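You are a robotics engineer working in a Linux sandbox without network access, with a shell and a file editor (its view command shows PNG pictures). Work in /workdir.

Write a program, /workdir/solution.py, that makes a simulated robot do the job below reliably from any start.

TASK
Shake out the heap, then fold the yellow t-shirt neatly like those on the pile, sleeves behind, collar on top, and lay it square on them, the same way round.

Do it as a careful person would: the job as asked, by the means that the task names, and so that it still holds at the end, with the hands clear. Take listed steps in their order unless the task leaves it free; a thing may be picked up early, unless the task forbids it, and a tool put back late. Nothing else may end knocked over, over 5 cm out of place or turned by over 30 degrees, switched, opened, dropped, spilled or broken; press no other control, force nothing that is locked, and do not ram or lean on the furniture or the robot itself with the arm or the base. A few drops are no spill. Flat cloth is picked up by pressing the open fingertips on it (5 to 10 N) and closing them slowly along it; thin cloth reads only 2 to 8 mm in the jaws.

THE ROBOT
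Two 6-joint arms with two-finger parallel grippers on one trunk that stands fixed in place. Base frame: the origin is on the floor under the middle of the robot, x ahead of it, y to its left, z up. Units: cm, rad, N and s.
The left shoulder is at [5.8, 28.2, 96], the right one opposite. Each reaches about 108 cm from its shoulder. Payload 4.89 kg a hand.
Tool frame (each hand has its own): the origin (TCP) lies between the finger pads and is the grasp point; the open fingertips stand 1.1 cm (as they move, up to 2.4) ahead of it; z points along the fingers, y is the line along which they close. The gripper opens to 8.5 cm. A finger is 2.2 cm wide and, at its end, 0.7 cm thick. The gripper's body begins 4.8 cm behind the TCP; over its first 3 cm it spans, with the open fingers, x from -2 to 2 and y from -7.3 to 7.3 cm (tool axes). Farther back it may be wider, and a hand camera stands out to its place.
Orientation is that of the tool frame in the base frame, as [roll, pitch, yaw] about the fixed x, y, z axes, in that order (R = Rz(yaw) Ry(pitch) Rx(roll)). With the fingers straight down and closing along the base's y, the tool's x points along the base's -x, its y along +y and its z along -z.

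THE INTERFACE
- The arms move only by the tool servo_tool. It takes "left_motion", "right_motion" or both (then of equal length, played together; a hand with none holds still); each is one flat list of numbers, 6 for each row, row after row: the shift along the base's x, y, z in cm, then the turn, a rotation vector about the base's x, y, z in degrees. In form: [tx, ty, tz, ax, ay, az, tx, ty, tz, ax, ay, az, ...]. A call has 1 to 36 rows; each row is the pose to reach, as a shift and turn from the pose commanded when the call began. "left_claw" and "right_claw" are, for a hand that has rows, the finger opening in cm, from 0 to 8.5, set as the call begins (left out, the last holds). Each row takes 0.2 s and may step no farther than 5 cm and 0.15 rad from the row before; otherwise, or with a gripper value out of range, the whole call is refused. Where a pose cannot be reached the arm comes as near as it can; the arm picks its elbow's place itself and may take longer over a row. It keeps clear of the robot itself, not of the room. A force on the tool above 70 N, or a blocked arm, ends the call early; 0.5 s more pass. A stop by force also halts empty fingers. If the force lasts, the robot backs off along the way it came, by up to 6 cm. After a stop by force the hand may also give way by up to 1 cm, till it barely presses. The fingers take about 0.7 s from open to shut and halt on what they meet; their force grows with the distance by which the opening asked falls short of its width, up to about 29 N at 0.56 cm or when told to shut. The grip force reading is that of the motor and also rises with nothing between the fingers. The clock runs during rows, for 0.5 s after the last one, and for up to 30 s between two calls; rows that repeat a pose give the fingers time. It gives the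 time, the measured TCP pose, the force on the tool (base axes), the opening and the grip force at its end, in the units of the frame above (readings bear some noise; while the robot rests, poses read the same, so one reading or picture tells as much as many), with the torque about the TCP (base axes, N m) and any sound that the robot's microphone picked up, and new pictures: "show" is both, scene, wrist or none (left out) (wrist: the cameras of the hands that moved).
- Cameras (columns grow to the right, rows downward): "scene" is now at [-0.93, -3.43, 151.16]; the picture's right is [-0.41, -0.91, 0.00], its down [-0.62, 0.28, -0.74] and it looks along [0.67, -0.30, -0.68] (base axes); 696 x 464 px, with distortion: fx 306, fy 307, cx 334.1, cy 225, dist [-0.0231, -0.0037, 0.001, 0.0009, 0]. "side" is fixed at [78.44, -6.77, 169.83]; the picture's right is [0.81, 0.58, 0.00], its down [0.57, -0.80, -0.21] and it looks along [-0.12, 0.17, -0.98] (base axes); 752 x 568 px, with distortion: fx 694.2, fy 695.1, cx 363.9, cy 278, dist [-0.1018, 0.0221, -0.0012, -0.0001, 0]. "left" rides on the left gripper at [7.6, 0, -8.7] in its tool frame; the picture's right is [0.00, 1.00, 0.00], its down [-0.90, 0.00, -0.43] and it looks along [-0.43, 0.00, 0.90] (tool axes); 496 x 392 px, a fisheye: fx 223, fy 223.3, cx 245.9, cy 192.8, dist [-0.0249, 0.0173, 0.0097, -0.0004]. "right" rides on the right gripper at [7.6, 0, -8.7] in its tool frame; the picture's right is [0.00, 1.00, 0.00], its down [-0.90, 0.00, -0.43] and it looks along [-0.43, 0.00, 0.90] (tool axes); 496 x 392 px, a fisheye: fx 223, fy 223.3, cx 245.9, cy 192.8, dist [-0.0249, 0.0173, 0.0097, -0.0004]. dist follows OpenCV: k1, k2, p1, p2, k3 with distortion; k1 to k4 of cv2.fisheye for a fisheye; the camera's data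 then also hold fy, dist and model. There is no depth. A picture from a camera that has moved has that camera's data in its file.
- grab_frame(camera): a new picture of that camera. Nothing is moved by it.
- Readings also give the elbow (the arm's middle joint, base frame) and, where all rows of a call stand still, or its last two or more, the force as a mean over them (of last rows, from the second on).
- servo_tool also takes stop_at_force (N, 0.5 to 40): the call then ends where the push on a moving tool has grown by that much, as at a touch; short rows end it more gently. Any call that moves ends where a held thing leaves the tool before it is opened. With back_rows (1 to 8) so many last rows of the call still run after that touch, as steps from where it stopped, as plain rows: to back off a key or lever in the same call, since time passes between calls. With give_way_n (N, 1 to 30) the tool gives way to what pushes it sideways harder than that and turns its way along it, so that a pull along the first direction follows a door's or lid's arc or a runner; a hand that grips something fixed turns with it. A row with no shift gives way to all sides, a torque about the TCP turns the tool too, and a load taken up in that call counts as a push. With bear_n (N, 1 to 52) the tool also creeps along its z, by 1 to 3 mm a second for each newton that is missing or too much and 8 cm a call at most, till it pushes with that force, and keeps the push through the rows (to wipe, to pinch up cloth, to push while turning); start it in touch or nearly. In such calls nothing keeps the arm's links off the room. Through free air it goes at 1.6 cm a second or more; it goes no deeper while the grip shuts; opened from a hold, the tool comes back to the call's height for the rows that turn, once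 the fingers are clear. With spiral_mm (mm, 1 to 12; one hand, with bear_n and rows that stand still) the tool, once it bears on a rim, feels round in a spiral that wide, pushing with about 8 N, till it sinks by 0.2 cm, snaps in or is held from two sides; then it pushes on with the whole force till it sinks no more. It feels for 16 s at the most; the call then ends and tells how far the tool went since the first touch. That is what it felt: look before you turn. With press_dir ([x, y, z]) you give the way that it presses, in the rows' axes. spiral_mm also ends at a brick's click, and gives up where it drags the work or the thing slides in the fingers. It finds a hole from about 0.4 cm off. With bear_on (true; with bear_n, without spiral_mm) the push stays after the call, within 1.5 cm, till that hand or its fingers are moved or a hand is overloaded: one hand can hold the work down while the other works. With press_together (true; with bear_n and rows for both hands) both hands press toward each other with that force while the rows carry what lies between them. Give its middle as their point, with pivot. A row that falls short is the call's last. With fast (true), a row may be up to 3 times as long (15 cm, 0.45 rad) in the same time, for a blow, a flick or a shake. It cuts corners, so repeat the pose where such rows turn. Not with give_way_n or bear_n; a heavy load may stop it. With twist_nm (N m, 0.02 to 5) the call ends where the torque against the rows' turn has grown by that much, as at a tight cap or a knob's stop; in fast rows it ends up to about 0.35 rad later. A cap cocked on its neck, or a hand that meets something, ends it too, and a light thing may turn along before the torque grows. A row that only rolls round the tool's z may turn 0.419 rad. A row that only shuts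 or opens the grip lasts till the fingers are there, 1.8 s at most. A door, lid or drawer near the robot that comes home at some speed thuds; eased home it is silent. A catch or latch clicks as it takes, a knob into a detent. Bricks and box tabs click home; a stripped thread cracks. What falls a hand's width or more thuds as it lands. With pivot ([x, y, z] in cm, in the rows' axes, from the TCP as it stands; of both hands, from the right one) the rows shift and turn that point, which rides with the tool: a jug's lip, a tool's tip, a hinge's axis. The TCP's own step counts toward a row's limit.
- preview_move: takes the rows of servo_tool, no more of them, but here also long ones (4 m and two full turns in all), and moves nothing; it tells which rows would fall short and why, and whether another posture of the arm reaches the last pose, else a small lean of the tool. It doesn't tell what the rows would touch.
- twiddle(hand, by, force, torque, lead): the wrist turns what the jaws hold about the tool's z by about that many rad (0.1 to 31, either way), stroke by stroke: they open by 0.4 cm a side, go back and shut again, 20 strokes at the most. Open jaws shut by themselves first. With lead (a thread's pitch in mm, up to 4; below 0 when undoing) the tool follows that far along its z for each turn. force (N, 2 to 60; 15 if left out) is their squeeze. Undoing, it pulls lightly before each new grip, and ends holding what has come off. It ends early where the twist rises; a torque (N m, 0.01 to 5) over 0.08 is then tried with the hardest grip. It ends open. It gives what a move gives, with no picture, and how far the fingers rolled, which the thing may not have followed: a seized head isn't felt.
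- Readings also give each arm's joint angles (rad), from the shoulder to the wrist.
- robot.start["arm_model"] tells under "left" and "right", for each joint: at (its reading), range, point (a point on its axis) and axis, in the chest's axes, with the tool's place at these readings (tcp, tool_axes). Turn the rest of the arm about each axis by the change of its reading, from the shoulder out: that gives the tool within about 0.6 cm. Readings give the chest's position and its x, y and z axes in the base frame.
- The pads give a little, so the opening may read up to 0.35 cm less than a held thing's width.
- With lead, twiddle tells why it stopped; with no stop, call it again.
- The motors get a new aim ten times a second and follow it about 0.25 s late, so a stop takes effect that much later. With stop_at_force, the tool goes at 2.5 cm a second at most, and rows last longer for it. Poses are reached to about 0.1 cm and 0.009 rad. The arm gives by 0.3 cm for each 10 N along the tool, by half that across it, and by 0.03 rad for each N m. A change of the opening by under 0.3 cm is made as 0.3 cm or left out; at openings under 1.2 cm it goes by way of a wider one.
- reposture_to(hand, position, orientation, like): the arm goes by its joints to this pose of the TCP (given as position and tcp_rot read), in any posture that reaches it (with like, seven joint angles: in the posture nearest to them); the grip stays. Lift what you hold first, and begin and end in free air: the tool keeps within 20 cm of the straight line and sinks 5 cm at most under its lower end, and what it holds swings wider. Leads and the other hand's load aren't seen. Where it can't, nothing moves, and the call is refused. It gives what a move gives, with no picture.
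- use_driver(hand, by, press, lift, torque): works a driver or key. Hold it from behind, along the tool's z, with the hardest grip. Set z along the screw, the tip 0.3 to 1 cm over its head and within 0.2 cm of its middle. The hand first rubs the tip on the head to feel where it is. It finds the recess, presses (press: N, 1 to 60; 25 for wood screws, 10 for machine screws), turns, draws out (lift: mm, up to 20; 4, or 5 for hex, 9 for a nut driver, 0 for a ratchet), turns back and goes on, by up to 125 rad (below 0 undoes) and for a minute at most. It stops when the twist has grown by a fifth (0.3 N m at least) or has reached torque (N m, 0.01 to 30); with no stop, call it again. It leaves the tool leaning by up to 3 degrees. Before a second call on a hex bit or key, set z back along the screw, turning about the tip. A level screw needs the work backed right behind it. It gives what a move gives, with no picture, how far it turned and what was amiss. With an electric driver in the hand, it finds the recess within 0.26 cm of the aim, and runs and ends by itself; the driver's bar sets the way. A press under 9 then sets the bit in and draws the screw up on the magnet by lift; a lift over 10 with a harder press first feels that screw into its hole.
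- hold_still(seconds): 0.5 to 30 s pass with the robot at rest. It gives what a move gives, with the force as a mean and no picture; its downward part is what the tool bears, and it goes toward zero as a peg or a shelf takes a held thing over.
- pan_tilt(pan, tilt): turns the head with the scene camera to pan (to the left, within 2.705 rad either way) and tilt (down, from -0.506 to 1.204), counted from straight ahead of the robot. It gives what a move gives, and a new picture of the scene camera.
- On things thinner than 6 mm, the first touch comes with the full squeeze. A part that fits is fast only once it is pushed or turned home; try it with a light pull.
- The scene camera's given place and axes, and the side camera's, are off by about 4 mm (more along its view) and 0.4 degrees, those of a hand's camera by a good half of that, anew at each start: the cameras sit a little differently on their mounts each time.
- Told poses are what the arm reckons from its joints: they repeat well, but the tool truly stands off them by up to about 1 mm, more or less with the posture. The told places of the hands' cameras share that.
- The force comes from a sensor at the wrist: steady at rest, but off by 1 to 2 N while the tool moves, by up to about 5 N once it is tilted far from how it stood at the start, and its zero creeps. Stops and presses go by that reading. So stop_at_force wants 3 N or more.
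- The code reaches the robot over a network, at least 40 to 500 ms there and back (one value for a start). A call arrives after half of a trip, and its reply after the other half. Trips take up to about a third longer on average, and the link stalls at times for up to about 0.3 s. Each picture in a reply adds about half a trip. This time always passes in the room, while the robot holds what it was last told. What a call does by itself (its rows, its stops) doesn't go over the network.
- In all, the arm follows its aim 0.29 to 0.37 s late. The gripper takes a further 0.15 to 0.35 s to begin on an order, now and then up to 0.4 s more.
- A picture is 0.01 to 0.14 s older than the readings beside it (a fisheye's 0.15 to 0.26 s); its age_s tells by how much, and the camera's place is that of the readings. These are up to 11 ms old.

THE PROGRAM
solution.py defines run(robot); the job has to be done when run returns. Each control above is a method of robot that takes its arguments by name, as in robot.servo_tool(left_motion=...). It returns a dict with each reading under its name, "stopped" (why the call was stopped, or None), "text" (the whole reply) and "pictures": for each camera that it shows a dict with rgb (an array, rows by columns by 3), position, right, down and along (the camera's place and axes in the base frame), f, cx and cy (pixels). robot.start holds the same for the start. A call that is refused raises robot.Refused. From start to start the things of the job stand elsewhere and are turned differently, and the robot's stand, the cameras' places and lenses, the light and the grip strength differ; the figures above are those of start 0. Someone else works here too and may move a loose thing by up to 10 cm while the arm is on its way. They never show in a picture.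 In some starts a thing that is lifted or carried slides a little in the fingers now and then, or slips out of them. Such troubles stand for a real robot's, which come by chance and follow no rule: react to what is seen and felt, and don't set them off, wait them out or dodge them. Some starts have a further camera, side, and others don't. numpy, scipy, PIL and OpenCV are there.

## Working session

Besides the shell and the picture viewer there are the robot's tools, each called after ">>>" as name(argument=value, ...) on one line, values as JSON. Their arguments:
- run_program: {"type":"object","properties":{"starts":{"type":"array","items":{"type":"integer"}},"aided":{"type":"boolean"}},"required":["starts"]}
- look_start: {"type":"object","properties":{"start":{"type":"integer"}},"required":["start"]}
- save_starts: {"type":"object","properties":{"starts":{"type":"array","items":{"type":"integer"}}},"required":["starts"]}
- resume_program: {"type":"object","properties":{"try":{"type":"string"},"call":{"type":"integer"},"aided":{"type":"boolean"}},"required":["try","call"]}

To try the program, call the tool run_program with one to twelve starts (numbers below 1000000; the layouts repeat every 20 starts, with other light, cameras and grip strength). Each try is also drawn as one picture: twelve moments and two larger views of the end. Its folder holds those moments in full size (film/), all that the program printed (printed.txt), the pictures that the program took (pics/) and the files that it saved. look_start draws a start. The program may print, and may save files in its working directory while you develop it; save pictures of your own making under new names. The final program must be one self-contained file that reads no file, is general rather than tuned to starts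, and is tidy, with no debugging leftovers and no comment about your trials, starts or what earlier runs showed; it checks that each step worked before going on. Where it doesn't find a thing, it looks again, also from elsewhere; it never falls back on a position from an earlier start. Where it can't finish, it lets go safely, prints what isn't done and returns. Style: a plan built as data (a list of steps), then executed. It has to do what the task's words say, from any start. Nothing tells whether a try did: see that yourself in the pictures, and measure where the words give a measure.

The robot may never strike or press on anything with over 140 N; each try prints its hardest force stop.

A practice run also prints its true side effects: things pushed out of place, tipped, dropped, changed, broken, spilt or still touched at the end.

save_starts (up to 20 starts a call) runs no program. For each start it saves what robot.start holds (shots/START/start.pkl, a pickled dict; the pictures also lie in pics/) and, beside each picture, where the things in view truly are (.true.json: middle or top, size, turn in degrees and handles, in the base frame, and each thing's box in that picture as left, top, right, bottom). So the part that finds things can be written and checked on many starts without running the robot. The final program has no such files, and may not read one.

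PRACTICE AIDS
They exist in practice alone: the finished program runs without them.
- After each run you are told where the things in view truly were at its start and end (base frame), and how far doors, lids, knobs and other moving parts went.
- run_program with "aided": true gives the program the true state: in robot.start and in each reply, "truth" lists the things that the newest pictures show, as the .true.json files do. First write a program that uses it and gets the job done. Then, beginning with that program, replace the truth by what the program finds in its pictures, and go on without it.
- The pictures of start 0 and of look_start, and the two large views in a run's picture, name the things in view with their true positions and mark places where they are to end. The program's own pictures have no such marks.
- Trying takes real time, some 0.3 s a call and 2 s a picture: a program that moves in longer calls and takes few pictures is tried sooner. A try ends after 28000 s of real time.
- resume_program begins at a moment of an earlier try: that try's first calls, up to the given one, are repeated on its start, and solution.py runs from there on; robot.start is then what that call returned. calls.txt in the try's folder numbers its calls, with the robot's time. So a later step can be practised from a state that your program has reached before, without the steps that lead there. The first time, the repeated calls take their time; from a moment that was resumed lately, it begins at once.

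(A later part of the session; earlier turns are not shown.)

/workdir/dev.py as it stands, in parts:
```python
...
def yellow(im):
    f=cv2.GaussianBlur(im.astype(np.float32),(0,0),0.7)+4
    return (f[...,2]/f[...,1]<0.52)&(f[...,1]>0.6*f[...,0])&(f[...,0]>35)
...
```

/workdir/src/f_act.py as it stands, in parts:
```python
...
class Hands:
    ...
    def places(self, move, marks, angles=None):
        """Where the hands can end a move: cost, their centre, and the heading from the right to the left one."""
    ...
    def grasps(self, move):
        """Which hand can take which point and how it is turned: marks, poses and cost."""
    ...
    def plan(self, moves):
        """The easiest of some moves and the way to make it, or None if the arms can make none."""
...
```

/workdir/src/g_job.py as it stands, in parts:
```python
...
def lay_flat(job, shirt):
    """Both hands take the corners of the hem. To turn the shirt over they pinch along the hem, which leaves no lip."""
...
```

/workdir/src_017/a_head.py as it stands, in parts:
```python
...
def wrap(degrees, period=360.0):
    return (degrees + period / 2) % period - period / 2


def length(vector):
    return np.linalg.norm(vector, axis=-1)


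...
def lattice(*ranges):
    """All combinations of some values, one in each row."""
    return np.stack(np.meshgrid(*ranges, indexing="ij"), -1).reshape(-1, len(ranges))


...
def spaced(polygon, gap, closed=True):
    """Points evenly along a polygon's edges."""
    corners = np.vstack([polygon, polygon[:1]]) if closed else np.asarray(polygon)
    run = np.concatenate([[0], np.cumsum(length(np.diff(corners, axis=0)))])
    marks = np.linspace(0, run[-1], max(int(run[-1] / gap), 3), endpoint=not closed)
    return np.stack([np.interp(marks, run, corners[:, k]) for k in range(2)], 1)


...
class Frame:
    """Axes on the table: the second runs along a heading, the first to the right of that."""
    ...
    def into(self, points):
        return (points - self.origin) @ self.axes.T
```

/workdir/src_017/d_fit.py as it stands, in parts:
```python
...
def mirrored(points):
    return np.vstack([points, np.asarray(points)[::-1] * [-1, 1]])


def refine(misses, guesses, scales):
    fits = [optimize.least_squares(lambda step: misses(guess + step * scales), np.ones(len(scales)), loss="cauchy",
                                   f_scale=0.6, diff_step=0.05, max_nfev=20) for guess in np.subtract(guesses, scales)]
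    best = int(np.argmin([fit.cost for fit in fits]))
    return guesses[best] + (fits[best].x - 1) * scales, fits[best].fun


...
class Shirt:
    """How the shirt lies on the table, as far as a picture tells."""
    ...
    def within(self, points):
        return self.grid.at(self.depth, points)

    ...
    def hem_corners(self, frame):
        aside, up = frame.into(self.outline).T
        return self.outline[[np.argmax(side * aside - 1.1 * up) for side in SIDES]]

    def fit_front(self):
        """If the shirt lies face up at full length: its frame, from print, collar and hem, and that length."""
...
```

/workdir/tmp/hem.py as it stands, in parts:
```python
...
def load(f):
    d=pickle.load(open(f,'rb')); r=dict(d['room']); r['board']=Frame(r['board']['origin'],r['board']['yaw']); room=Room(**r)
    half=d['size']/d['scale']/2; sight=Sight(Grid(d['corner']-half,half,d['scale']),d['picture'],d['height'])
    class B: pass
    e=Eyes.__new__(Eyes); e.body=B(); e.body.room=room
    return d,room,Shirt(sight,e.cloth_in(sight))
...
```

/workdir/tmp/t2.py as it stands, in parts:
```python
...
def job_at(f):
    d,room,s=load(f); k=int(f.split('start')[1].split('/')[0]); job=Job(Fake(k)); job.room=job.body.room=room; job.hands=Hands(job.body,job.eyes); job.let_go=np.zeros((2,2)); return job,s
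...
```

View /workdir/tmp/o.png

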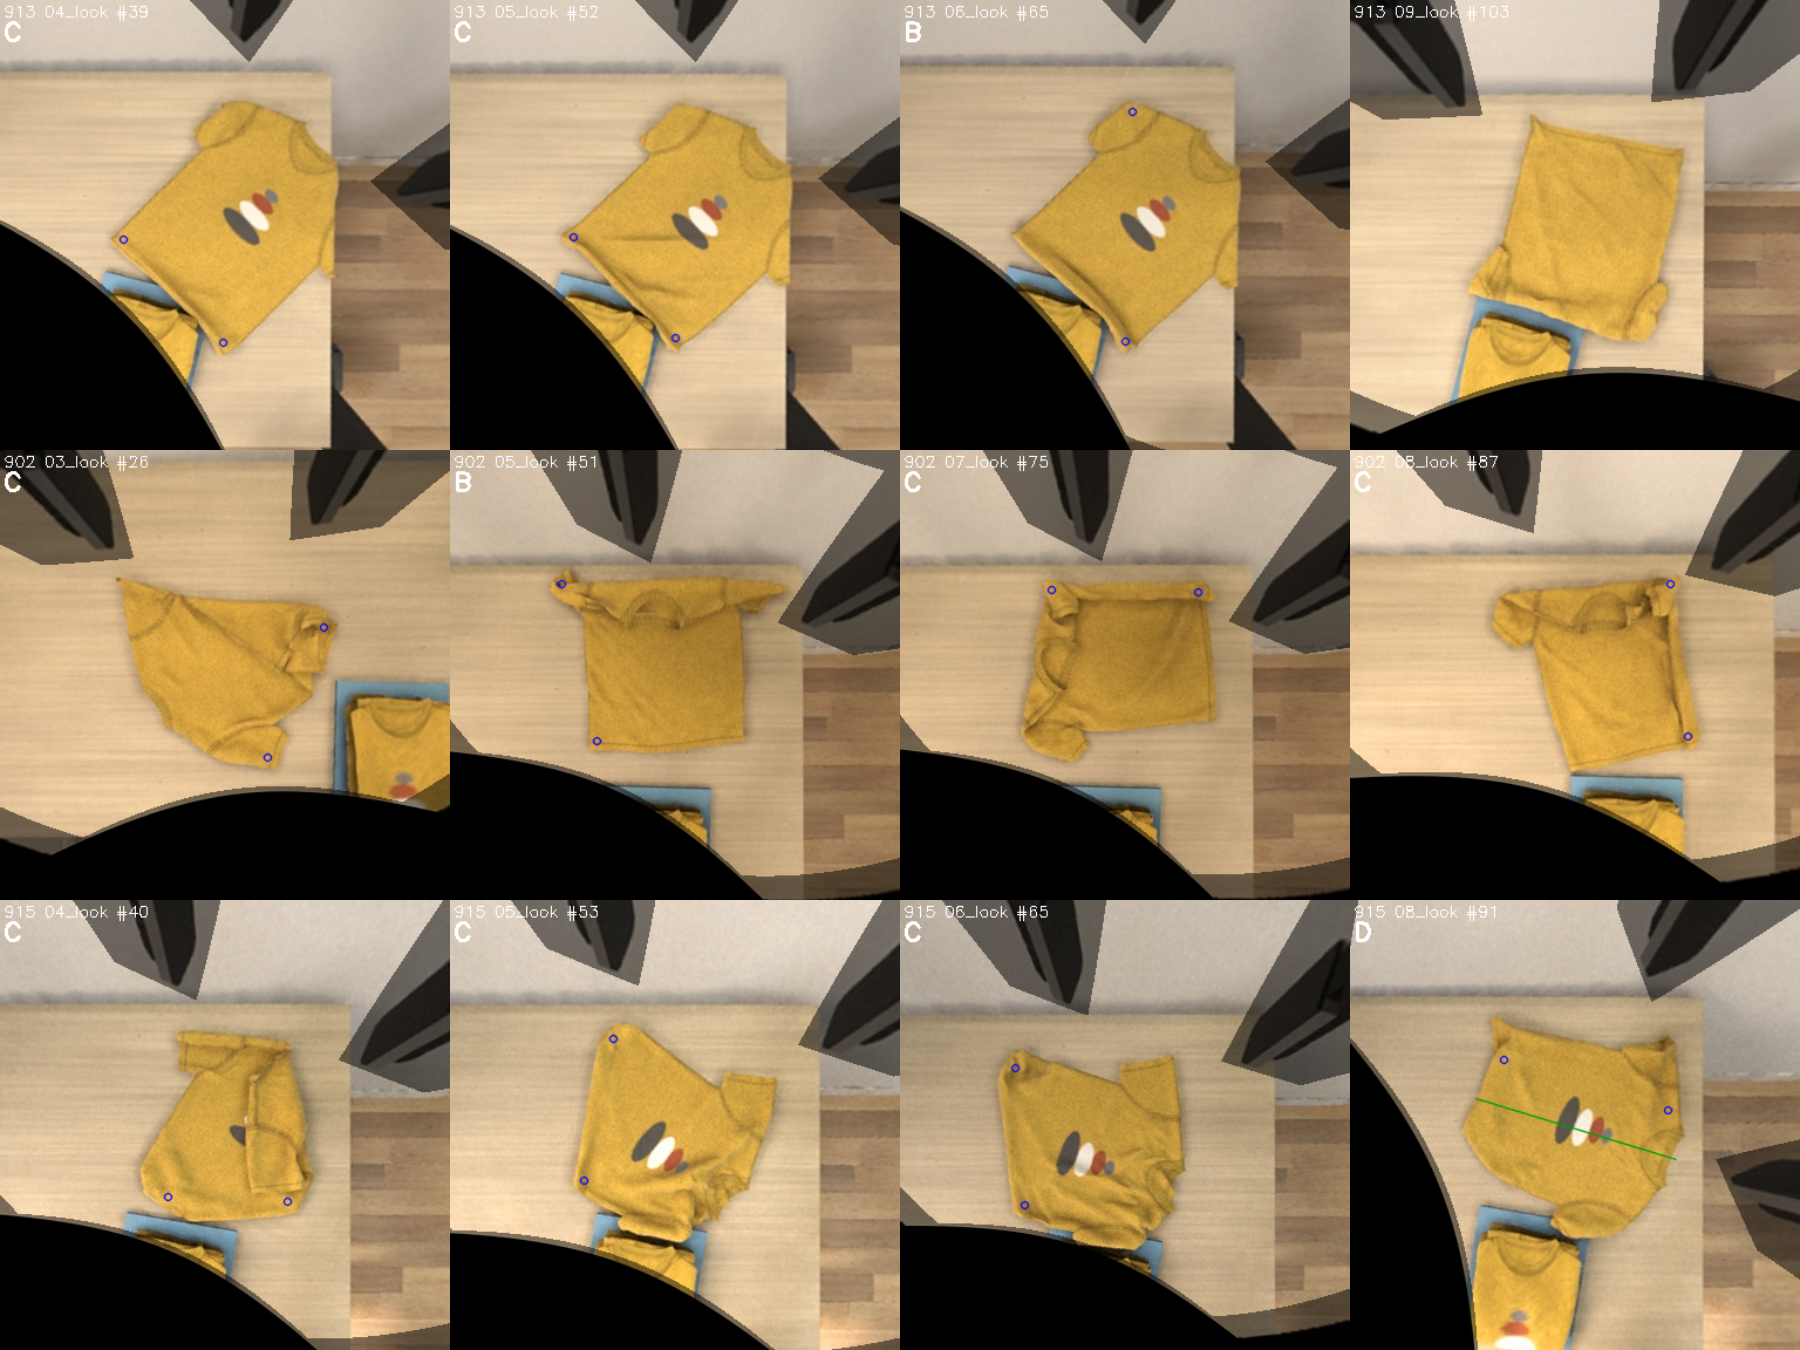

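```bash
cd /workdir && cat tmp/t2.py | head -30; cat tmp/sk.py | head -40; cat fake.py | head -80; cat tmp/dryall.sh
```

```text
from hem import *
from ed1 import sub
sys.path.insert(0,'/workdir'); from fake import Fake
def job_at(f):
    d,room,s=load(f); k=int(f.split('start')[1].split('/')[0]); job=Job(Fake(k)); job.room=job.body.room=room; job.hands=Hands(job.body,job.eyes); job.let_go=np.zeros((2,2)); return job,s
if __name__=='__main__':
    job,s=job_at('/workdir/runs/016_start570/05_look.pkl'); H=job.hands
    for m in lay_flat(job,s):
        print(m.points,m.closings)
        for marks,choices in H.grasps(m):
            print(marks,[(round(c,1),{h:p.round().tolist() for h,p in P.items()}) for P,c in choices]); print([(round(c),p,a) for c,p,a in H.places(m,marks)])
        print(H.plan([m]))
        for hands in itertools.permutations(HANDS): print(hands,[H.strain(h,p,0,48) for h,p in zip(hands,m.points)])
from hem import *
out=[]
for f in sorted(sum([glob.glob(f'/workdir/runs/{p}_*/*_look.pkl') for p in sys.argv[2:]],[])):
    try: d,room,s=load(f)
    except Exception as e: continue
    T=[t for t in d['truth'] or [] if t['name']=='yellow t-shirt']
    out.append(dict(f=f,area=s.area,miss=s.skirt_miss,print=s.print,yaw=s.print_yaw,front=s.front is not None,size=s.size,T=T[0] if T else None,outline=s.outline))
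pickle.dump(out,open(sys.argv[1],'wb'))
# kinematic stand-in for the robot, to check that the code runs
import pickle,json,numpy as np,sys,os
from scipy.spatial.transform import Rotation as Rot
class Fake:
    class Refused(Exception): pass
    def __init__(s,k):
        s.start=pickle.load(open(f'/workdir/shots/{k%20}/start.pkl','rb')); s.start['truth']=json.load(open(f'/workdir/shots/{k%20}/pics/000_side.true.json'))['things']; s.s=dict(s.start)
    def servo_tool(s,**kw):
        d=dict(s.s); n=0
        for h in ('left','right'):
            if h+'_motion' in kw:
                m=np.array(kw[h+'_motion']).reshape(-1,6); n=len(m); f=3 if kw.get('fast') else 1
                mm=np.vstack([np.zeros(6),m]); R=Rot.from_rotvec(mm[:,3:],degrees=True)
                assert n<=36 and np.linalg.norm(np.diff(mm[:,:3],axis=0),axis=1).max()<=5*f and (R[1:]*R[:-1].inv()).magnitude().max()<=0.15*f,(h,m.round(1))
                if 'stop_at_force' in kw: m=m[:max(1,2*n//3)]
                d[h+'_position']=list(np.array(d[h+'_position'])+m[-1,:3]); d[h+'_tcp_rot']=list((Rot.from_rotvec(m[-1,3:],degrees=True)*Rot.from_euler('xyz',d[h+'_tcp_rot'])).as_euler('xyz'))
            if h+'_claw' in kw: d[h+'_width']=max(kw[h+'_claw'],0.4)
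        d['t']=round(d['t']+n*.2+.8,1); d['text']='t: 0'; d['stopped']='force' if 'stop_at_force' in kw else None; s.s=d; return d
    def __getattr__(s,n): return lambda **kw: s.s
cd /workdir; (python3 tmp/dry.py 'range(0,10)' > tmp/d0.txt 2>&1 &  python3 tmp/dry.py 'range(10,20)' > tmp/d1.txt 2>&1; wait); cat tmp/d0.txt tmp/d1.txt | sed -E 's/ [0-9.]+s( |$)/ /g'; python3 -c "
import cv2,numpy as np
cv2.imwrite('/workdir/tmp/dry.png',np.vstack([cv2.imread('/workdir/tmp/dry0.png'),cv2.imread('/workdir/tmp/dry10.png')]))"
```

```bash
cd /workdir/tmp && cat hem.py | head -20; cat > t3.py <<'E'
from t2 import *
job,s=job_at('/workdir/runs/018_start902/05_look.pkl'); H=job.hands
print(s.skirt and (s.skirt.origin,s.skirt.yaw),s.skirt_miss)
for m in lay_flat(job,s):
    print(m.points,m.closings)
    for marks,choices in H.grasps(m):
        print(marks,[(round(c,1),{h:p.round().tolist() for h,p in P.items()}) for P,c in choices]); print([(round(c),p,a) for c,p,a in H.places(m,marks)])
    print(H.plan([m]))
for n in ('04','05','06'):
    job,s=job_at(f'/workdir/runs/018_start913/{n}_look.pkl')
    import hem
    _r=hem.refine if hasattr(hem,'refine') else None
    g=Shirt.fit_front.__globals__; R=g['refine']
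    def rr(m,gs,sc):
        p,miss=R(m,gs,sc)
        if len(sc)==6: print(n,p.round(2),abs(miss[:-8]).mean().round(2),miss.round(1),p[3]-Frame(p[:2],p[2]).into(s.print)[1])
        return p,miss
    g['refine']=rr; s.fit_front(); g['refine']=R
E
python3 t3.py
```

```text
import os,sys,glob
sys.path.insert(0,"/workdir/tmp"); os.chdir('/workdir/tmp'); exec(open('/workdir/devx.py').read())
def load(f):
    d=pickle.load(open(f,'rb')); r=dict(d['room']); r['board']=Frame(r['board']['origin'],r['board']['yaw']); room=Room(**r)
    half=d['size']/d['scale']/2; sight=Sight(Grid(d['corner']-half,half,d['scale']),d['picture'],d['height'])
    class B: pass
    e=Eyes.__new__(Eyes); e.body=B(); e.body.room=room
    return d,room,Shirt(sight,e.cloth_in(sight))
if __name__=='__main__':
  for dr in sorted(glob.glob('/workdir/runs/'+sys.argv[1])):
    L=open(dr+'/log.txt').read().split('\n'); steps={}
    for i,l in enumerate(L):
        if l.startswith('LOOK '): steps[l.split()[1]]=next((x[5] for x in L[i:i+12] if x.startswith('STEP')),'-')
    for f in sorted(glob.glob(dr+'/*_look.pkl')):
        d,room,s=load(f); T=[t for t in d['truth'] or [] if t['name']=='yellow t-shirt']
        n=os.path.basename(f)[:-4]
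        if s.area<850 and not s.front: continue
        o=''
        if T and s.front: C=np.array(T[0]['own_corners']); o=np.column_stack([s.front.into(C[:,:2]),C[:,2]-74]).round(1).tolist()
        print(dr.split('start')[1],n[:2],steps.get(n),'A%.0f'%s.area,'sk%.2f'%s.skirt_miss,'pr' if s.print_yaw is not None else '', *(['size %.1f'%s.size,*['%s b%.1f'%(l.round(1),b) for l,b in map(s.edge,SIDES)]] if s.front else []),o)
None 0.43461668
04 [ 56.05  52.47 -43.42  44.05   0.43  -0.09] 0.37 [-1.  -0.6 -0.1  0.3  0.5  0.4  0.4  0.2  0.1 -0.1 -0.1 -0.2 -0.3 -0.3
  0.2 -0.7 -0.5 -0.4 -0.8 -0.7 -0.2  0.1  0.3  0.3  0.3  0.3  0.4  0.4
  0.2  0.3  0.3  0.1  0.   0.  -0.1 -0.5 -0.1 -0.3 -0.3  0.6  2.2 -0.7
  0.1  0.2 -0.1 -0.1 -0.2 -0.  -0.1  0.1] 21.813793195675764
05 [ 5.639e+01  5.310e+01 -4.446e+01  4.310e+01  4.600e-01 -4.000e-02] 0.31 [-1.5 -1.  -0.4  0.2  0.6  0.5  0.4  0.3  0.3  0.1 -0.  -0.1 -0.1 -0.2
 -0.2 -0.5 -0.2  0.1 -0.3 -0.3 -0.1 -0.1  0.1  0.2  0.2  0.2  0.3  0.3
  0.2  0.1  0.1  0.1  0.  -0.  -0.1 -0.3 -0.1 -0.1 -0.1  0.3  2.3 -0.3
  0.2  0.1 -0.1 -0.1 -0.9 -0.7 -0.3 -0.1] 22.19089556224002
06 [ 5.596e+01  5.251e+01 -4.576e+01  4.173e+01  5.100e-01 -3.000e-02] 0.24 [-0.7 -0.2  0.2  0.3  0.4  0.3  0.1  0.   0.1 -0.  -0.2 -0.2 -0.3 -0.3
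  0.4 -0.4 -0.3 -0.  -0.2  0.   0.  -0.1  0.   0.   0.1  0.2  0.2  0.2
  0.1  0.2  0.2  0.1 -0.1  0.  -0.1 -0.3  0.  -0.1 -0.   0.3  2.6 -0.2
  0.   0.  -0.1 -0.1 -0.5 -0.4 -0.1  0. ] 22.130337515192416
```

```bash
cd /workdir/tmp && ls /workdir/runs | cut -c1-3 | uniq -c | tr '\n' ' '; ls /workdir/runs/0*/*_look.pkl | wc -l; cat > sk2.py <<'E'
from hem import *
def cands(s):
    edges = mirrored(spaced([(0.5, 0), (HALF_WIDTH, 0), (HALF_WIDTH, 20)], 1.5, False))
    bare = mirrored(spaced([(0.5, -3), (HALF_WIDTH + 3, -3), (HALF_WIDTH + 3, 18)], 3.0, False))
    inner = lattice(np.arange(-13, 14, 6.5), np.arange(4, 23, 6.0))
    shifts = lattice(np.arange(-6, 7, 2.0), np.arange(-28, -11, 2.0))[:, None]
    trials = []
    for yaw in np.arange(0, 360, 6.0):
        frame = Frame(s.centre, yaw)
        on, off, under = (s.within(frame.out(part + shifts)) for part in (edges, bare, inner))
        cost = abs(on).clip(0, 3).mean(1) + (off + 1).clip(0, 3).mean(1) + (1 - under).clip(0, 3).mean(1)
        if s.print is not None: cost += 0.15 * abs(frame.into(s.print)[0] - shifts[:, 0, 0])
        if s.print_yaw is not None: cost += abs(wrap(yaw - s.print_yaw)) > 50
        trials.append((cost.min(), *frame.out(shifts[cost.argmin(), 0]), yaw))
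    trials=np.array(trials); c=trials[:,0]
    loc=[i for i in np.argsort(c) if c[i]<=min(c[(i+np.arange(-5,6))%60])][:4]
    out=[]
    for i in loc:
        pose, misses = refine(lambda pose: s.within(Frame(pose[:2], pose[2]).out(edges)), trials[i:i+1,1:], np.array([1, 1, 3]))
        fr=Frame(pose[:2],pose[2]); hc=s.hem_corners(fr)
        P=fr.out(np.stack(np.meshgrid(np.arange(-28,28.1,.25),np.arange(-6,52,.25)),-1))
        out.append(dict(cost=c[i],pose=pose,misses=misses,hc=hc,corners=fr.into(hc),light=s.grid.at(s.sight.light,P).astype(np.float16),mask=s.within(P).astype(np.float16),yellow=s.grid.at(s.sight.yellow.astype(float),P)>.5))
    return out
res=[]
fs=sorted(glob.glob('/workdir/runs/*/*_look.pkl'))[int(sys.argv[1])::2]
for f in fs:
    try: d,room,s=load(f)
    except Exception as e: continue
    T=[t for t in d['truth'] or [] if t['name']=='yellow t-shirt']
    if not T or s.area<850: continue
    res.append(dict(f=f,area=s.area,print=s.print,yaw=s.print_yaw,front=s.front is not None,old=s.skirt is not None and s.hem_corners(s.skirt),T=T[0],c=cands(s)))
pickle.dump(res,open(f'sk2_{sys.argv[1]}.pkl','wb')); print(len(res))
E
time (python3 sk2.py 0 & python3 sk2.py 1; wait)
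```

```text
      1 002       3 003      12 004      12 005       1 006       1 007      12 008      12 009       1 010       1 011       1 012       1 013       1 014      12 015      12 016      12 017      12 018 492
160
164
real	0m27.181s
user	0m49.991s
sys	0m3.069s
```

```bash
cd /workdir/tmp && cat > sk3.py <<'E'
from hem import *
R=pickle.load(open('sk2_0.pkl','rb'))+pickle.load(open('sk2_1.pkl','rb'))
R=[r for r in R if not r['front']]
def good(hc,T):
    C=np.array(T['own_corners'])[:2,:2]; D=length(hc[:,None]-C); return min(max(D[0,0],D[1,1]),max(D[0,1],D[1,0]))
xs=np.arange(-28,28.1,.25); ys=np.arange(-6,52,.25)
rows=[]
for i,r in enumerate(R):
    for j,c in enumerate(r['c']):
        c['err']=good(c['hc'],r['T']); c['miss']=abs(c['misses']).clip(0,4).mean(); k=c['corners']
        c['square']=k[0,0]-k[1,0]<36.5 and abs(k[:,1]-1).max()<3
        L=c['light'].astype(np.float32); ok=ndimage.binary_erosion(c['yellow']&(c['mask']>0.6),iterations=3)
        hp=cv2.GaussianBlur(L,(0,0),1.5)-cv2.GaussianBlur(L,(0,0),5)
        w=ok.astype(np.float32); hp=cv2.GaussianBlur(L*w,(0,0),1.5)/(cv2.GaussianBlur(w,(0,0),1.5)+1e-6)-cv2.GaussianBlur(L*w,(0,0),6)/(cv2.GaussianBlur(w,(0,0),6)+1e-6)
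        crease=ok&(hp<-0.06)
        near=(ys[:,None]<12)&(xs[None]>-99)
        c['near']=(crease&near).sum()/16; c['all']=crease.sum()/16
        c['ratio']=(c['near']+1)/(c['all']+4)
    r['anygood']=min(c['err'] for c in r['c'])<5
if __name__=='__main__':
  print(len(R),sum(r['anygood'] for r in R))
  tp=[r for r in R if r['old'] is not False and good(r['old'],r['T'])<5]; fp=[r for r in R if r['old'] is not False and good(r['old'],r['T'])>=5]; fn=[r for r in R if r['old'] is False and r['anygood']]
  print('old tp',len(tp),'fp',len(fp),'fn',len(fn))
  for name,S in (('FP',fp),('FN',fn),('TP',tp)):
    for r in S:
        print(name,r['f'].split('runs/')[1][:15].replace('_start',' '),int(r['area']),'P' if r['print'] is not None else ' ',' | '.join('%s c%.1f m%.2f %s n%.0f/%.0f e%.0f'%('*' if c['err']<5 else ' ',c['cost'],c['miss'],'sq' if c['square'] else '--',c['near'],c['all'],c['err']) for c in r['c'][:3]))
E
python3 sk3.py
```

```text
157 108
old tp 84 fp 12 fn 21
FP 015 473/06 1286 P   c1.0 m0.66 sq n4/14 e6 |   c3.1 m1.50 -- n2/13 e36 |   c3.1 m1.31 sq n4/13 e43
FP 015 473/08 1294 P   c0.9 m0.64 sq n7/15 e6 |   c2.9 m1.46 -- n8/15 e37 |   c3.0 m1.23 sq n6/15 e43
FP 018 902/08 1242     c0.9 m0.71 sq n53/79 e36 |   c1.1 m0.84 -- n53/78 e39 | * c1.5 m1.39 sq n13/78 e3
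FP 018 906/11 1011     c1.0 m0.70 sq n66/107 e30 |   c1.0 m0.91 sq n31/108 e33 |   c1.8 m1.72 -- n53/108 e33
FP 018 915/04 1119     c1.1 m0.98 sq n17/67 e15 |   c1.4 m1.11 -- n44/66 e33 |   c1.8 m1.37 -- n27/67 e31
FP 018 915/06 1274 P   c1.6 m0.89 sq n22/77 e12 |   c2.2 m0.84 sq n44/77 e35 |   c2.3 m0.97 sq n27/76 e31
FP 015 473/09 1449     c0.9 m0.57 sq n8/39 e5 |   c1.3 m1.14 -- n14/39 e36 |   c1.7 m1.58 sq n18/39 e45
FP 016 711/12 1195 P   c2.1 m1.04 sq n9/58 e6 |   c2.8 m1.06 -- n33/59 e34 |   c3.0 m1.33 -- n26/58 e35
FP 018 902/03 1198     c0.8 m0.77 sq n29/56 e21 |   c1.7 m1.54 -- n9/56 e30 |   c1.9 m1.36 -- n38/56 e39
FP 018 902/07 1235     c0.9 m0.53 sq n48/80 e36 |   c1.0 m0.82 sq n53/79 e40 | * c1.4 m1.37 sq n15/80 e4
FP 018 915/05 1279 P   c1.7 m0.93 sq n14/69 e14 |   c2.3 m1.22 sq n50/69 e37 |   c2.6 m1.24 -- n30/68 e34
FP 018 915/07 1289 P   c1.5 m0.90 sq n7/48 e14 |   c2.2 m1.08 sq n19/48 e33 |   c2.3 m0.88 -- n14/47 e32
FN 009 305/08 1298   * c1.5 m1.22 sq n29/110 e2 |   c1.8 m1.17 -- n56/108 e49 |   c2.0 m1.71 sq n27/110 e49
FN 015 400/07 1302     c1.6 m1.50 -- n21/40 e47 |   c1.8 m1.02 -- n19/37 e45 | * c2.1 m1.44 sq n5/39 e4
FN 015 458/06 1385 P * c1.3 m1.17 sq n6/47 e3 |   c2.5 m1.05 -- n26/47 e41 |   c3.0 m1.54 -- n19/47 e40
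FN 016 513/03 916     c1.5 m0.99 -- n20/30 e36 | * c1.9 m1.32 sq n5/30 e1 |   c2.3 m1.21 -- n25/30 e46
FN 016 666/14 929   * c2.1 m1.52 -- n2/23 e1 |   c2.5 m1.67 -- n11/23 e37 |   c2.6 m1.44 -- n11/22 e46
FN 018 902/06 1160 P * c1.3 m1.18 sq n12/52 e4 |   c2.4 m0.89 -- n29/52 e37 |   c2.4 m0.35 sq n19/52 e36
FN 018 916/03 988   * c1.5 m1.39 sq n5/13 e3 |   c1.7 m1.10 -- n8/14 e36 |   c1.7 m1.08 -- n1/14 e36
FN 009 305/09 1285     c1.7 m1.13 -- n52/88 e50 | * c1.7 m1.24 sq n18/88 e2 |   c2.1 m1.65 sq n19/89 e50
FN 015 400/06 1308     c1.6 m1.55 -- n21/33 e47 |   c1.8 m1.05 -- n13/33 e46 | * c2.1 m1.45 sq n2/33 e4
FN 015 400/08 1361     c1.3 m1.20 -- n7/22 e42 |   c1.9 m1.09 -- n15/22 e42 | * c1.9 m1.42 sq n4/23 e4
FN 015 436/08 1397     c1.0 m0.88 -- n20/70 e41 | * c1.4 m1.24 -- n28/71 e3 |   c1.8 m1.24 -- n41/71 e38
FN 016 602/03 888     c1.8 m1.24 -- n31/62 e32 | * c1.8 m1.33 sq n24/62 e2 |   c2.1 m1.47 -- n29/61 e32
FN 016 602/09 969   * c1.8 m1.28 sq n16/52 e1 |   c2.0 m1.30 -- n52/53 e39 |   c2.6 m1.35 -- n17/51 e43
FN 016 620/13 1293 P * c1.4 m1.12 sq n20/65 e2 |   c3.3 m1.63 sq n26/66 e45 |   c3.4 m1.23 -- n25/65 e45
FN 016 644/14 1162 P * c2.5 m1.80 sq n32/60 e1 |   c2.8 m1.26 -- n23/60 e44 |   c3.1 m1.53 -- n26/60 e44
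FN 016 711/10 1031 P * c2.6 m1.89 sq n20/63 e0 |   c2.7 m1.13 -- n24/64 e46 |   c2.7 m1.28 -- n40/64 e43
FN 017 803/03 919     c1.4 m0.89 -- n9/22 e34 | * c1.4 m1.14 sq n11/22 e1 |   c1.8 m1.35 -- n4/22 e34
FN 018 902/05 1289     c0.9 m0.43 -- n18/46 e36 |   c1.0 m0.45 -- n18/46 e33 | * c1.0 m0.69 sq n0/46 e1
FN 018 902/09 1377     c1.2 m1.06 -- n44/72 e36 | * c1.3 m1.21 sq n12/72 e4 |   c1.5 m0.98 sq n46/73 e43
FN 018 906/10 1226 P * c2.6 m1.81 sq n16/85 e2 |   c2.6 m1.50 sq n15/85 e44 |   c3.4 m1.70 -- n52/86 e43
FN 018 913/07 907   * c1.9 m1.41 sq n4/9 e1 |   c2.0 m1.22 -- n9/9 e38 |   c2.7 m1.54 -- n3/9 e40
TP 009 200/03 992   * c1.1 m0.95 sq n1/15 e4 |   c1.4 m0.86 -- n14/14 e33 |   c1.9 m1.39 -- n8/15 e33
TP 009 200/05 1269   * c0.2 m0.16 sq n0/31 e1 |   c0.8 m0.56 -- n11/31 e33 |   c0.9 m0.49 -- n12/31 e37
TP 009 207/08 1343   * c0.4 m0.13 sq n0/22 e1 |   c0.8 m0.23 -- n10/21 e36 |   c0.9 m0.27 -- n11/21 e37
TP 009 221/04 1446 P * c1.0 m0.37 sq n5/30 e1 |   c2.5 m0.99 -- n23/29 e39 |   c3.4 m1.64 -- n7/29 e39
TP 009 221/06 1447 P * c1.0 m0.36 sq n6/29 e1 |   c2.5 m0.97 -- n22/29 e39 |   c3.4 m1.54 -- n7/29 e39
TP 009 221/08 1244   * c0.6 m0.18 sq n0/37 e1 |   c1.2 m1.06 -- n16/38 e35 |   c1.4 m1.22 -- n15/38 e34
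TP 009 249/04 910   * c1.2 m0.99 sq n1/13 e5 |   c1.5 m0.95 -- n10/11 e31 |   c2.2 m1.49 -- n7/12 e31
TP 009 249/08 1335   * c0.4 m0.18 sq n3/46 e1 |   c0.8 m0.24 -- n14/45 e37 |   c0.8 m0.38 -- n16/47 e35
TP 009 271/07 1290   * c0.2 m0.13 sq n1/27 e1 |   c0.6 m0.24 -- n10/28 e35 |   c0.9 m0.40 -- n13/27 e34
TP 009 317/03 1142   * c0.3 m0.20 sq n0/10 e0 |   c1.5 m0.61 -- n9/9 e32 |   c1.5 m1.07 -- n6/10 e34
TP 009 317/05 1519 P * c0.5 m0.24 sq n2/40 e2 |   c2.4 m0.97 sq n37/40 e42 |   c3.1 m1.42 -- n16/40 e38
TP 015 400/03 1099   * c0.6 m0.25 sq n0/10 e1 |   c1.5 m0.54 -- n10/10 e35 |   c1.6 m1.18 -- n4/10 e35
TP 015 400/09 1453 P * c1.3 m1.16 sq n5/46 e3 |   c2.4 m1.11 sq n25/47 e40 |   c3.0 m1.28 -- n15/47 e39
TP 015 405/03 971   * c1.0 m0.53 sq n8/28 e1 |   c1.1 m0.66 -- n16/28 e31 |   c2.0 m1.45 -- n7/28 e33
TP 015 414/03 1078   * c0.4 m0.32 sq n0/18 e1 |   c0.8 m0.49 -- n17/17 e32 |   c1.6 m1.45 -- n10/18 e35
TP 015 436/05 1333 P * c1.2 m1.04 sq n20/66 e3 |   c2.4 m1.34 -- n20/67 e34 |   c3.4 m1.65 sq n25/67 e34
TP 015 436/09 1405 P * c0.8 m0.41 sq n4/72 e2 |   c2.5 m0.80 -- n61/72 e39 |   c2.9 m0.94 -- n22/72 e35
TP 015 442/09 1313   * c0.9 m0.52 sq n0/5 e1 |   c0.9 m0.43 -- n1/5 e37 |   c1.0 m0.48 -- n4/5 e37
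TP 015 449/07 1372 P * c0.7 m0.45 sq n3/19 e1 |   c2.2 m0.68 -- n11/19 e36 |   c3.1 m0.81 -- n10/18 e34
TP 015 458/04 1507 P * c0.8 m0.55 sq n32/52 e1 |   c2.5 m1.11 -- n18/53 e39 |   c3.2 m1.51 -- n15/52 e38
TP 015 479/05 1250 P * c0.5 m0.19 sq n0/18 e1 |   c0.8 m0.33 -- n18/18 e35 |   c1.5 m0.57 -- n8/18 e34
TP 016 558/03 1172   * c0.5 m0.16 sq n8/26 e1 |   c1.3 m0.59 -- n14/25 e33 |   c1.4 m0.90 -- n14/24 e34
TP 016 570/04 1205   * c0.5 m0.49 sq n0/27 e1 |   c0.8 m0.46 -- n11/28 e33 |   c0.9 m0.65 -- n13/27 e33
TP 016 602/10 882   * c1.6 m0.87 sq n45/133 e0 |   c1.7 m0.91 -- n79/132 e41 |   c2.6 m1.70 -- n98/126 e37
TP 016 620/03 1229   * c0.5 m0.24 sq n0/16 e1 |   c0.9 m0.37 -- n14/16 e36 |   c0.9 m0.79 -- n7/16 e34
TP 016 666/03 1006   * c0.8 m0.37 sq n0/8 e1 |   c1.1 m0.53 -- n7/8 e30 |   c2.1 m1.67 -- n3/8 e32
TP 016 687/03 1007   * c1.0 m0.41 sq n0/13 e1 |   c1.2 m0.67 -- n13/13 e28 |   c2.2 m1.77 -- n12/14 e32
TP 016 711/11 1317   * c1.3 m1.02 sq n10/104 e5 |   c1.8 m1.16 -- n46/103 e48 |   c1.9 m1.92 -- n54/104 e48
TP 018 913/04 1501 P * c1.0 m0.58 sq n5/18 e1 |   c2.6 m1.52 sq n9/18 e46 |   c3.5 m1.67 -- n11/18 e39
TP 018 913/06 1468 P * c1.2 m0.70 sq n18/32 e2 |   c2.5 m1.47 sq n9/32 e46 |   c2.9 m1.47 -- n11/32 e35
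TP 018 914/05 1214   * c0.7 m0.32 sq n3/26 e1 |   c0.9 m0.56 -- n16/26 e34 |   c1.0 m0.73 -- n8/26 e34
TP 018 916/05 1260 P * c0.4 m0.29 sq n0/14 e1 |   c0.9 m0.43 -- n15/15 e37 |   c1.4 m0.26 -- n11/15 e34
TP 018 917/05 1326 P * c0.6 m0.17 sq n0/28 e0 |   c1.1 m0.32 -- n28/28 e36 |   c1.2 m0.27 -- n12/28 e34
TP 018 918/05 1326 P * c0.6 m0.17 sq n2/32 e1 |   c1.1 m0.37 -- n30/31 e37 |   c1.4 m0.21 -- n17/31 e35
TP 009 221/03 1110   * c0.6 m0.20 sq n1/9 e0 |   c1.6 m0.57 -- n8/9 e31 |   c1.7 m1.20 -- n5/9 e35
TP 009 221/05 1450 P * c1.0 m0.35 sq n5/29 e1 |   c2.5 m0.99 -- n22/28 e39 |   c3.4 m1.54 -- n7/28 e39
TP 009 221/07 1356   * c0.8 m0.85 sq n8/93 e4 |   c1.2 m0.98 -- n20/93 e36 |   c1.3 m1.06 sq n42/93 e34
TP 009 228/03 1004   * c0.9 m0.38 sq n1/7 e1 |   c1.3 m0.69 -- n7/7 e32 |   c2.2 m1.72 -- n4/7 e33
TP 009 242/04 1498 P * c1.1 m0.81 sq n9/63 e4 |   c2.4 m1.10 -- n41/65 e40 |   c3.0 m1.29 -- n24/64 e40
TP 009 249/09 1616   * c0.7 m0.48 sq n10/84 e1 |   c1.5 m1.40 sq n28/84 e48 |   c1.8 m1.70 -- n34/86 e49
TP 009 263/08 1254   * c0.3 m0.21 sq n2/22 e0 |   c0.8 m0.65 -- n6/22 e34 |   c0.9 m0.42 -- n14/22 e38
TP 009 284/03 1097   * c0.7 m0.37 sq n8/24 e2 |   c1.6 m0.68 -- n10/23 e31 |   c1.8 m1.21 -- n14/22 e33
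TP 009 292/08 1328   * c0.3 m0.14 sq n0/41 e0 |   c0.7 m0.31 -- n13/42 e35 |   c0.9 m0.24 -- n17/42 e37
TP 009 305/03 1256   * c0.4 m0.20 sq n2/29 e0 |   c0.8 m0.66 -- n5/29 e33 |   c0.8 m0.39 -- n20/29 e37
TP 009 317/04 1432 P * c0.7 m0.25 sq n2/55 e0 |   c2.5 m0.93 -- n32/53 e41 |   c2.9 m0.91 -- n29/53 e34
TP 015 414/04 1547 P * c0.5 m0.23 sq n2/23 e1 |   c2.3 m0.98 -- n18/24 e41 |   c3.1 m1.42 -- n11/23 e39
TP 015 421/05 1304 P * c0.5 m0.27 sq n2/22 e1 |   c1.0 m0.35 -- n20/22 e35 |   c1.4 m0.26 -- n11/22 e35
TP 015 426/05 1255 P * c0.6 m0.35 sq n1/41 e1 |   c1.0 m0.52 -- n34/40 e35 |   c1.4 m0.30 -- n16/40 e35
TP 015 426/09 1585 P * c0.4 m0.23 sq n2/49 e2 |   c2.6 m1.09 -- n36/49 e41 |   c3.0 m1.44 -- n10/48 e40
TP 015 436/04 1483   * c0.7 m0.65 sq n8/64 e1 |   c1.3 m1.08 -- n46/64 e38 |   c1.8 m1.38 -- n26/64 e38
TP 015 436/06 1422 P * c0.8 m0.55 sq n24/60 e4 |   c2.5 m1.30 sq n27/60 e38 |   c2.8 m1.33 -- n31/60 e34
TP 015 442/10 1613   * c0.5 m0.17 sq n2/31 e1 |   c1.6 m1.42 -- n16/31 e40 |   c2.0 m1.36 -- n17/30 e38
TP 015 458/03 1221   * c0.9 m0.73 sq n1/34 e1 |   c0.9 m0.40 -- n16/36 e36 |   c0.9 m0.63 -- n14/35 e32
TP 015 458/05 1478   * c0.8 m0.76 sq n6/71 e3 |   c1.5 m1.14 sq n50/71 e46 |   c1.8 m1.23 -- n28/71 e38
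TP 015 463/03 1062   * c0.5 m0.38 sq n1/7 e1 |   c1.3 m0.52 -- n6/6 e35 |   c1.6 m1.17 -- n2/7 e35
TP 016 536/03 1121   * c0.4 m0.26 sq n4/15 e1 |   c1.3 m0.56 -- n9/15 e32 |   c1.4 m0.98 -- n11/15 e34
TP 016 570/05 1468   * c0.9 m0.62 sq n5/40 e1 |   c1.2 m1.15 -- n20/40 e41 |   c2.0 m1.44 -- n11/40 e40
TP 016 570/07 1391 P * c0.6 m0.17 sq n0/34 e2 |   c1.1 m0.62 -- n33/35 e38 |   c1.7 m0.84 -- n13/34 e34
TP 016 589/03 1252   * c0.3 m0.23 sq n1/11 e1 |   c0.9 m0.41 -- n10/10 e36 |   c0.9 m0.54 -- n6/11 e36
TP 016 602/05 1359 P * c0.8 m0.54 sq n15/84 e2 |   c2.1 m0.81 -- n43/84 e36 |   c3.2 m1.28 -- n37/83 e34
TP 016 644/05 1305 P * c0.7 m0.35 sq n1/29 e1 |   c1.3 m0.53 -- n28/29 e36 |   c1.4 m0.35 -- n15/29 e34
TP 016 666/15 1574   * c0.5 m0.38 sq n2/18 e1 |   c1.4 m1.09 -- n10/18 e42 |   c1.9 m1.31 -- n8/18 e40
TP 016 711/03 996   * c1.1 m1.05 sq n3/32 e4 |   c1.4 m0.84 -- n20/32 e33 |   c1.9 m1.38 -- n14/32 e33
TP 016 735/06 1250 P * c0.9 m0.79 sq n0/31 e1 |   c1.1 m0.66 -- n29/32 e34 |   c1.5 m0.37 -- n20/31 e34
TP 017 800/05 1308 P * c0.7 m0.27 sq n0/24 e1 |   c1.1 m0.39 -- n25/25 e34 |   c1.3 m0.29 -- n16/25 e35
TP 017 801/03 1019   * c1.0 m0.81 sq n8/23 e1 |   c1.4 m0.78 -- n12/22 e32 |   c1.7 m1.27 -- n8/23 e34
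TP 017 803/05 1219   * c0.6 m0.45 sq n0/28 e0 |   c0.9 m0.53 -- n14/28 e33 |   c1.0 m0.59 -- n25/28 e33
TP 017 804/03 1216   * c0.6 m0.17 sq n0/28 e0 |   c0.9 m0.38 -- n20/28 e34 |   c1.0 m0.80 -- n12/28 e34
TP 017 805/03 995   * c1.2 m0.86 sq n7/26 e1 |   c1.4 m0.85 -- n14/25 e34 |   c1.6 m1.24 -- n3/26 e34
TP 017 806/05 1281 P * c0.5 m0.32 sq n0/20 e1 |   c1.0 m0.44 -- n19/21 e35 |   c1.4 m0.40 -- n8/20 e35
TP 017 807/05 1269   * c0.2 m0.17 sq n1/22 e1 |   c0.8 m0.38 -- n6/23 e35 |   c0.9 m0.45 -- n16/22 e35
TP 017 808/03 1133   * c0.6 m0.23 sq n1/9 e1 |   c1.3 m0.54 -- n9/9 e36 |   c1.5 m0.81 -- n5/9 e36
TP 017 809/03 1242   * c0.5 m0.21 sq n1/27 e1 |   c0.9 m0.42 -- n19/27 e37 |   c0.9 m0.70 -- n9/27 e35
TP 017 811/03 1103   * c0.7 m0.38 sq n5/12 e2 |   c1.4 m0.78 -- n4/12 e34 |   c1.4 m0.48 -- n7/12 e34
TP 017 814/05 1293 P * c1.1 m0.67 sq n10/36 e2 |   c1.4 m0.48 -- n21/36 e36 |   c1.4 m0.48 -- n18/36 e34
TP 017 819/05 1325 P * c0.6 m0.25 sq n0/37 e1 |   c1.3 m0.53 -- n36/36 e35 |   c1.4 m0.29 -- n17/36 e35
TP 018 900/03 1039   * c0.8 m0.55 sq n0/11 e2 |   c1.4 m0.59 -- n10/11 e32 |   c1.7 m1.29 -- n4/11 e32
TP 018 903/03 1253 P * c0.3 m0.17 sq n1/15 e1 |   c1.9 m0.41 -- n9/16 e36 |   c3.1 m0.43 -- n6/16 e36
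TP 018 906/03 1067   * c0.5 m0.25 sq n2/7 e1 |   c1.3 m0.58 -- n6/7 e31 |   c1.8 m1.44 -- n3/7 e34
TP 018 910/03 1067   * c0.5 m0.28 sq n0/8 e1 |   c1.3 m0.58 -- n7/8 e30 |   c1.8 m1.52 -- n4/7 e33
TP 018 912/03 1092   * c0.6 m0.34 sq n0/8 e1 |   c1.4 m0.56 -- n8/8 e35 |   c1.6 m0.94 -- n3/8 e35
TP 018 913/03 1221   * c0.5 m0.32 sq n1/33 e1 |   c1.0 m0.41 -- n26/34 e35 |   c1.0 m0.69 -- n12/32 e35
TP 018 913/05 1476 P * c1.1 m0.66 sq n31/51 e1 |   c2.5 m1.44 sq n8/51 e46 |   c3.0 m1.54 sq n5/49 e50
TP 018 913/09 1412   * c0.7 m0.48 sq n1/34 e1 |   c1.0 m0.70 -- n32/34 e41 |   c1.5 m1.31 -- n16/34 e40
```

```bash
cd /workdir/tmp && cat > sk4.py <<'E'
from sk3 import *
res=[]
for k,th,bonus,kc,cap in itertools.product((0,1,1.5,2,3),np.arange(1.0,4,0.1),(0,.2),(0,.3,.6),(0.42,0.5,2)):
    tp=fp=nr=0; bad=[]
    for r in R:
        known=r['yaw'] is not None
        cs=[(c['miss']+kc*c['cost']+k*(0.25 if known else c['ratio'])-bonus*(r['area']>1420),c) for c in r['c'] if c['square'] and (known or c['ratio']<cap) and (not known or abs(wrap(c['pose'][2]-r['yaw']))<55)]
        if not cs: continue
        sc,c=min(cs,key=lambda x:x[0])
        if sc<th:
            if c['err']<5: tp+=1
            elif c['err']<7: nr+=1
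            else: fp+=1; bad.append(r['f'].split('start')[1][:6])
    res.append((tp-1.5*fp,tp,nr,fp,k,round(th,1),bonus,kc,cap,bad))
res.sort(key=lambda x:-x[0])
for x in res[:14]: print(x)
for x in [x for x in res if x[7]==0 and x[6]==0][:8]: print(x)
E
python3 sk4.py
```

```text
(96.0, 105, 5, 6, 2, np.float64(2.4), 0, 0, 0.5, ['906/11', '915/04', '915/06', '902/03', '915/05', '915/07'])
(96.0, 105, 5, 6, 2, np.float64(2.4), 0.2, 0, 0.5, ['906/11', '915/04', '915/06', '902/03', '915/05', '915/07'])
(96.0, 105, 5, 6, 3, np.float64(2.7), 0, 0, 0.5, ['906/11', '915/04', '915/06', '902/03', '915/05', '915/07'])
(96.0, 105, 5, 6, 3, np.float64(2.7), 0, 0, 2, ['906/11', '915/04', '915/06', '902/03', '915/05', '915/07'])
(96.0, 105, 5, 6, 3, np.float64(2.7), 0.2, 0, 0.5, ['906/11', '915/04', '915/06', '902/03', '915/05', '915/07'])
(96.0, 105, 5, 6, 3, np.float64(2.7), 0.2, 0, 2, ['906/11', '915/04', '915/06', '902/03', '915/05', '915/07'])
(95.0, 104, 5, 6, 1, np.float64(2.1), 0, 0, 0.5, ['906/11', '915/04', '915/06', '902/03', '915/05', '915/07'])
(95.0, 104, 5, 6, 1, np.float64(2.1), 0.2, 0, 0.5, ['906/11', '915/04', '915/06', '902/03', '915/05', '915/07'])
(95.0, 104, 5, 6, 1.5, np.float64(2.2), 0, 0, 0.5, ['906/11', '915/04', '915/06', '902/03', '915/05', '915/07'])
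(95.0, 104, 5, 6, 1.5, np.float64(2.2), 0.2, 0, 0.5, ['906/11', '915/04', '915/06', '902/03', '915/05', '915/07'])
(95.0, 104, 5, 6, 2, np.float64(2.4), 0, 0, 0.42, ['906/11', '915/04', '915/06', '902/03', '915/05', '915/07'])
(95.0, 104, 5, 6, 2, np.float64(2.4), 0.2, 0, 0.42, ['906/11', '915/04', '915/06', '902/03', '915/05', '915/07'])
(95.0, 104, 5, 6, 3, np.float64(2.6), 0, 0, 0.5, ['906/11', '915/04', '915/06', '902/03', '915/05', '915/07'])
(95.0, 104, 5, 6, 3, np.float64(2.6), 0, 0, 2, ['906/11', '915/04', '915/06', '902/03', '915/05', '915/07'])
(96.0, 105, 5, 6, 2, np.float64(2.4), 0, 0, 0.5, ['906/11', '915/04', '915/06', '902/03', '915/05', '915/07'])
(96.0, 105, 5, 6, 3, np.float64(2.7), 0, 0, 0.5, ['906/11', '915/04', '915/06', '902/03', '915/05', '915/07'])
(96.0, 105, 5, 6, 3, np.float64(2.7), 0, 0, 2, ['906/11', '915/04', '915/06', '902/03', '915/05', '915/07'])
(95.0, 104, 5, 6, 1, np.float64(2.1), 0, 0, 0.5, ['906/11', '915/04', '915/06', '902/03', '915/05', '915/07'])
(95.0, 104, 5, 6, 1.5, np.float64(2.2), 0, 0, 0.5, ['906/11', '915/04', '915/06', '902/03', '915/05', '915/07'])
(95.0, 104, 5, 6, 2, np.float64(2.4), 0, 0, 0.42, ['906/11', '915/04', '915/06', '902/03', '915/05', '915/07'])
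(95.0, 104, 5, 6, 3, np.float64(2.6), 0, 0, 0.5, ['906/11', '915/04', '915/06', '902/03', '915/05', '915/07'])
(95.0, 104, 5, 6, 3, np.float64(2.6), 0, 0, 2, ['906/11', '915/04', '915/06', '902/03', '915/05', '915/07'])
```

```bash
cd /workdir/runs/018_start903 && ls pics | head -12 && ls pics | wc -l && head -c 1500 calls.txt && cat pics/$(ls pics | grep json | tail -1) | head -c 900; ls film
```

```text
000_left.json
000_left.png
000_right.json
000_right.png
000_scene.json
000_scene.png
000_side.json
000_side.png
001_left.json
001_left.png
001_right.json
001_right.png
84
1 2.7 s servo_tool
2 6.2 s servo_tool
3 10.2 s servo_tool
4 16.5 s servo_tool
5 18.2 s servo_tool
6 20.6 s servo_tool
7 24.5 s servo_tool
8 29.9 s servo_tool
9 33.2 s servo_tool
10 35.5 s servo_tool
11 40.6 s servo_tool
12 42.1 s servo_tool
13 43.4 s servo_tool
14 45.7 s servo_tool
15 51.1 s servo_tool
16 52.8 s servo_tool
17 54.0 s servo_tool
18 60.9 s servo_tool
19 65.6 s servo_tool
20 68.3 s servo_tool
21 71.4 s servo_tool
22 73.5 s servo_tool
23 77.6 s servo_tool
24 79.2 s servo_tool
25 80.5 s servo_tool
26 85.1 s servo_tool
27 90.9 s servo_tool
28 92.6 s servo_tool
29 93.9 s servo_tool
30 98.0 s servo_tool
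31 104.9 s servo_tool
32 106.7 s servo_tool
33 110.0 s servo_tool
34 112.3 s servo_tool
35 117.7 s servo_tool
36 119.6 s servo_tool
37 120.9 s servo_tool
38 126.4 s servo_tool
39 128.5 s servo_tool
40 133.8 s servo_tool
41 135.4 s servo_tool
42 136.7 s servo_tool
43 143.5 s servo_tool
44 148.4 s servo_tool
45 150.2 s servo_tool
46 152.3 s servo_tool
47 157.4 s servo_tool
48 159.4 s servo_tool
49 160.7 s servo_tool
50 164.8 s servo_tool
51 167.4 s servo_tool
52 172.1 s servo_tool
53 173.9 s servo_tool
54 175.2 s servo_tool
55 178.0 s servo_tool
56 183.8 s servo_tool
57 185.4 s servo_tool
58 186.7 s servo_tool
59 190.9 s servo_tool
60 195.1 s servo_tool
61 200.4 s servo_tool
62 202.1 s servo_tool
63 203.4 s servo_tool
64 207.1 s servo_tool
65 208.4 s servo_tool
66 210.1 s servo_tool
67 211.2 s servo_tool
68 212.5 s servo_tool
69 215.8 s servo_tool
70 216.8 s servo_tool
7{"position": [52.2, 6.04, 115.45], "right": [-0.9996, 0.0272, -0.0033], "down": [0.0232, 0.9046, 0.4256], "along": [0.0145, 0.4253, -0.9049], "f": 223.0, "cx": 245.9, "cy": 192.8, "fy": 223.3, "dist": [-0.0249, 0.0173, 0.0097, -0.0004], "model": "fisheye", "age_s": 0.177}00_0s.png
01_24s.png
02_36s.png
03_51s.png
04_73s.png
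05_91s.png
06_105s.png
07_126s.png
08_152s.png
09_184s.png
10_207s.png
11_243s.png
```

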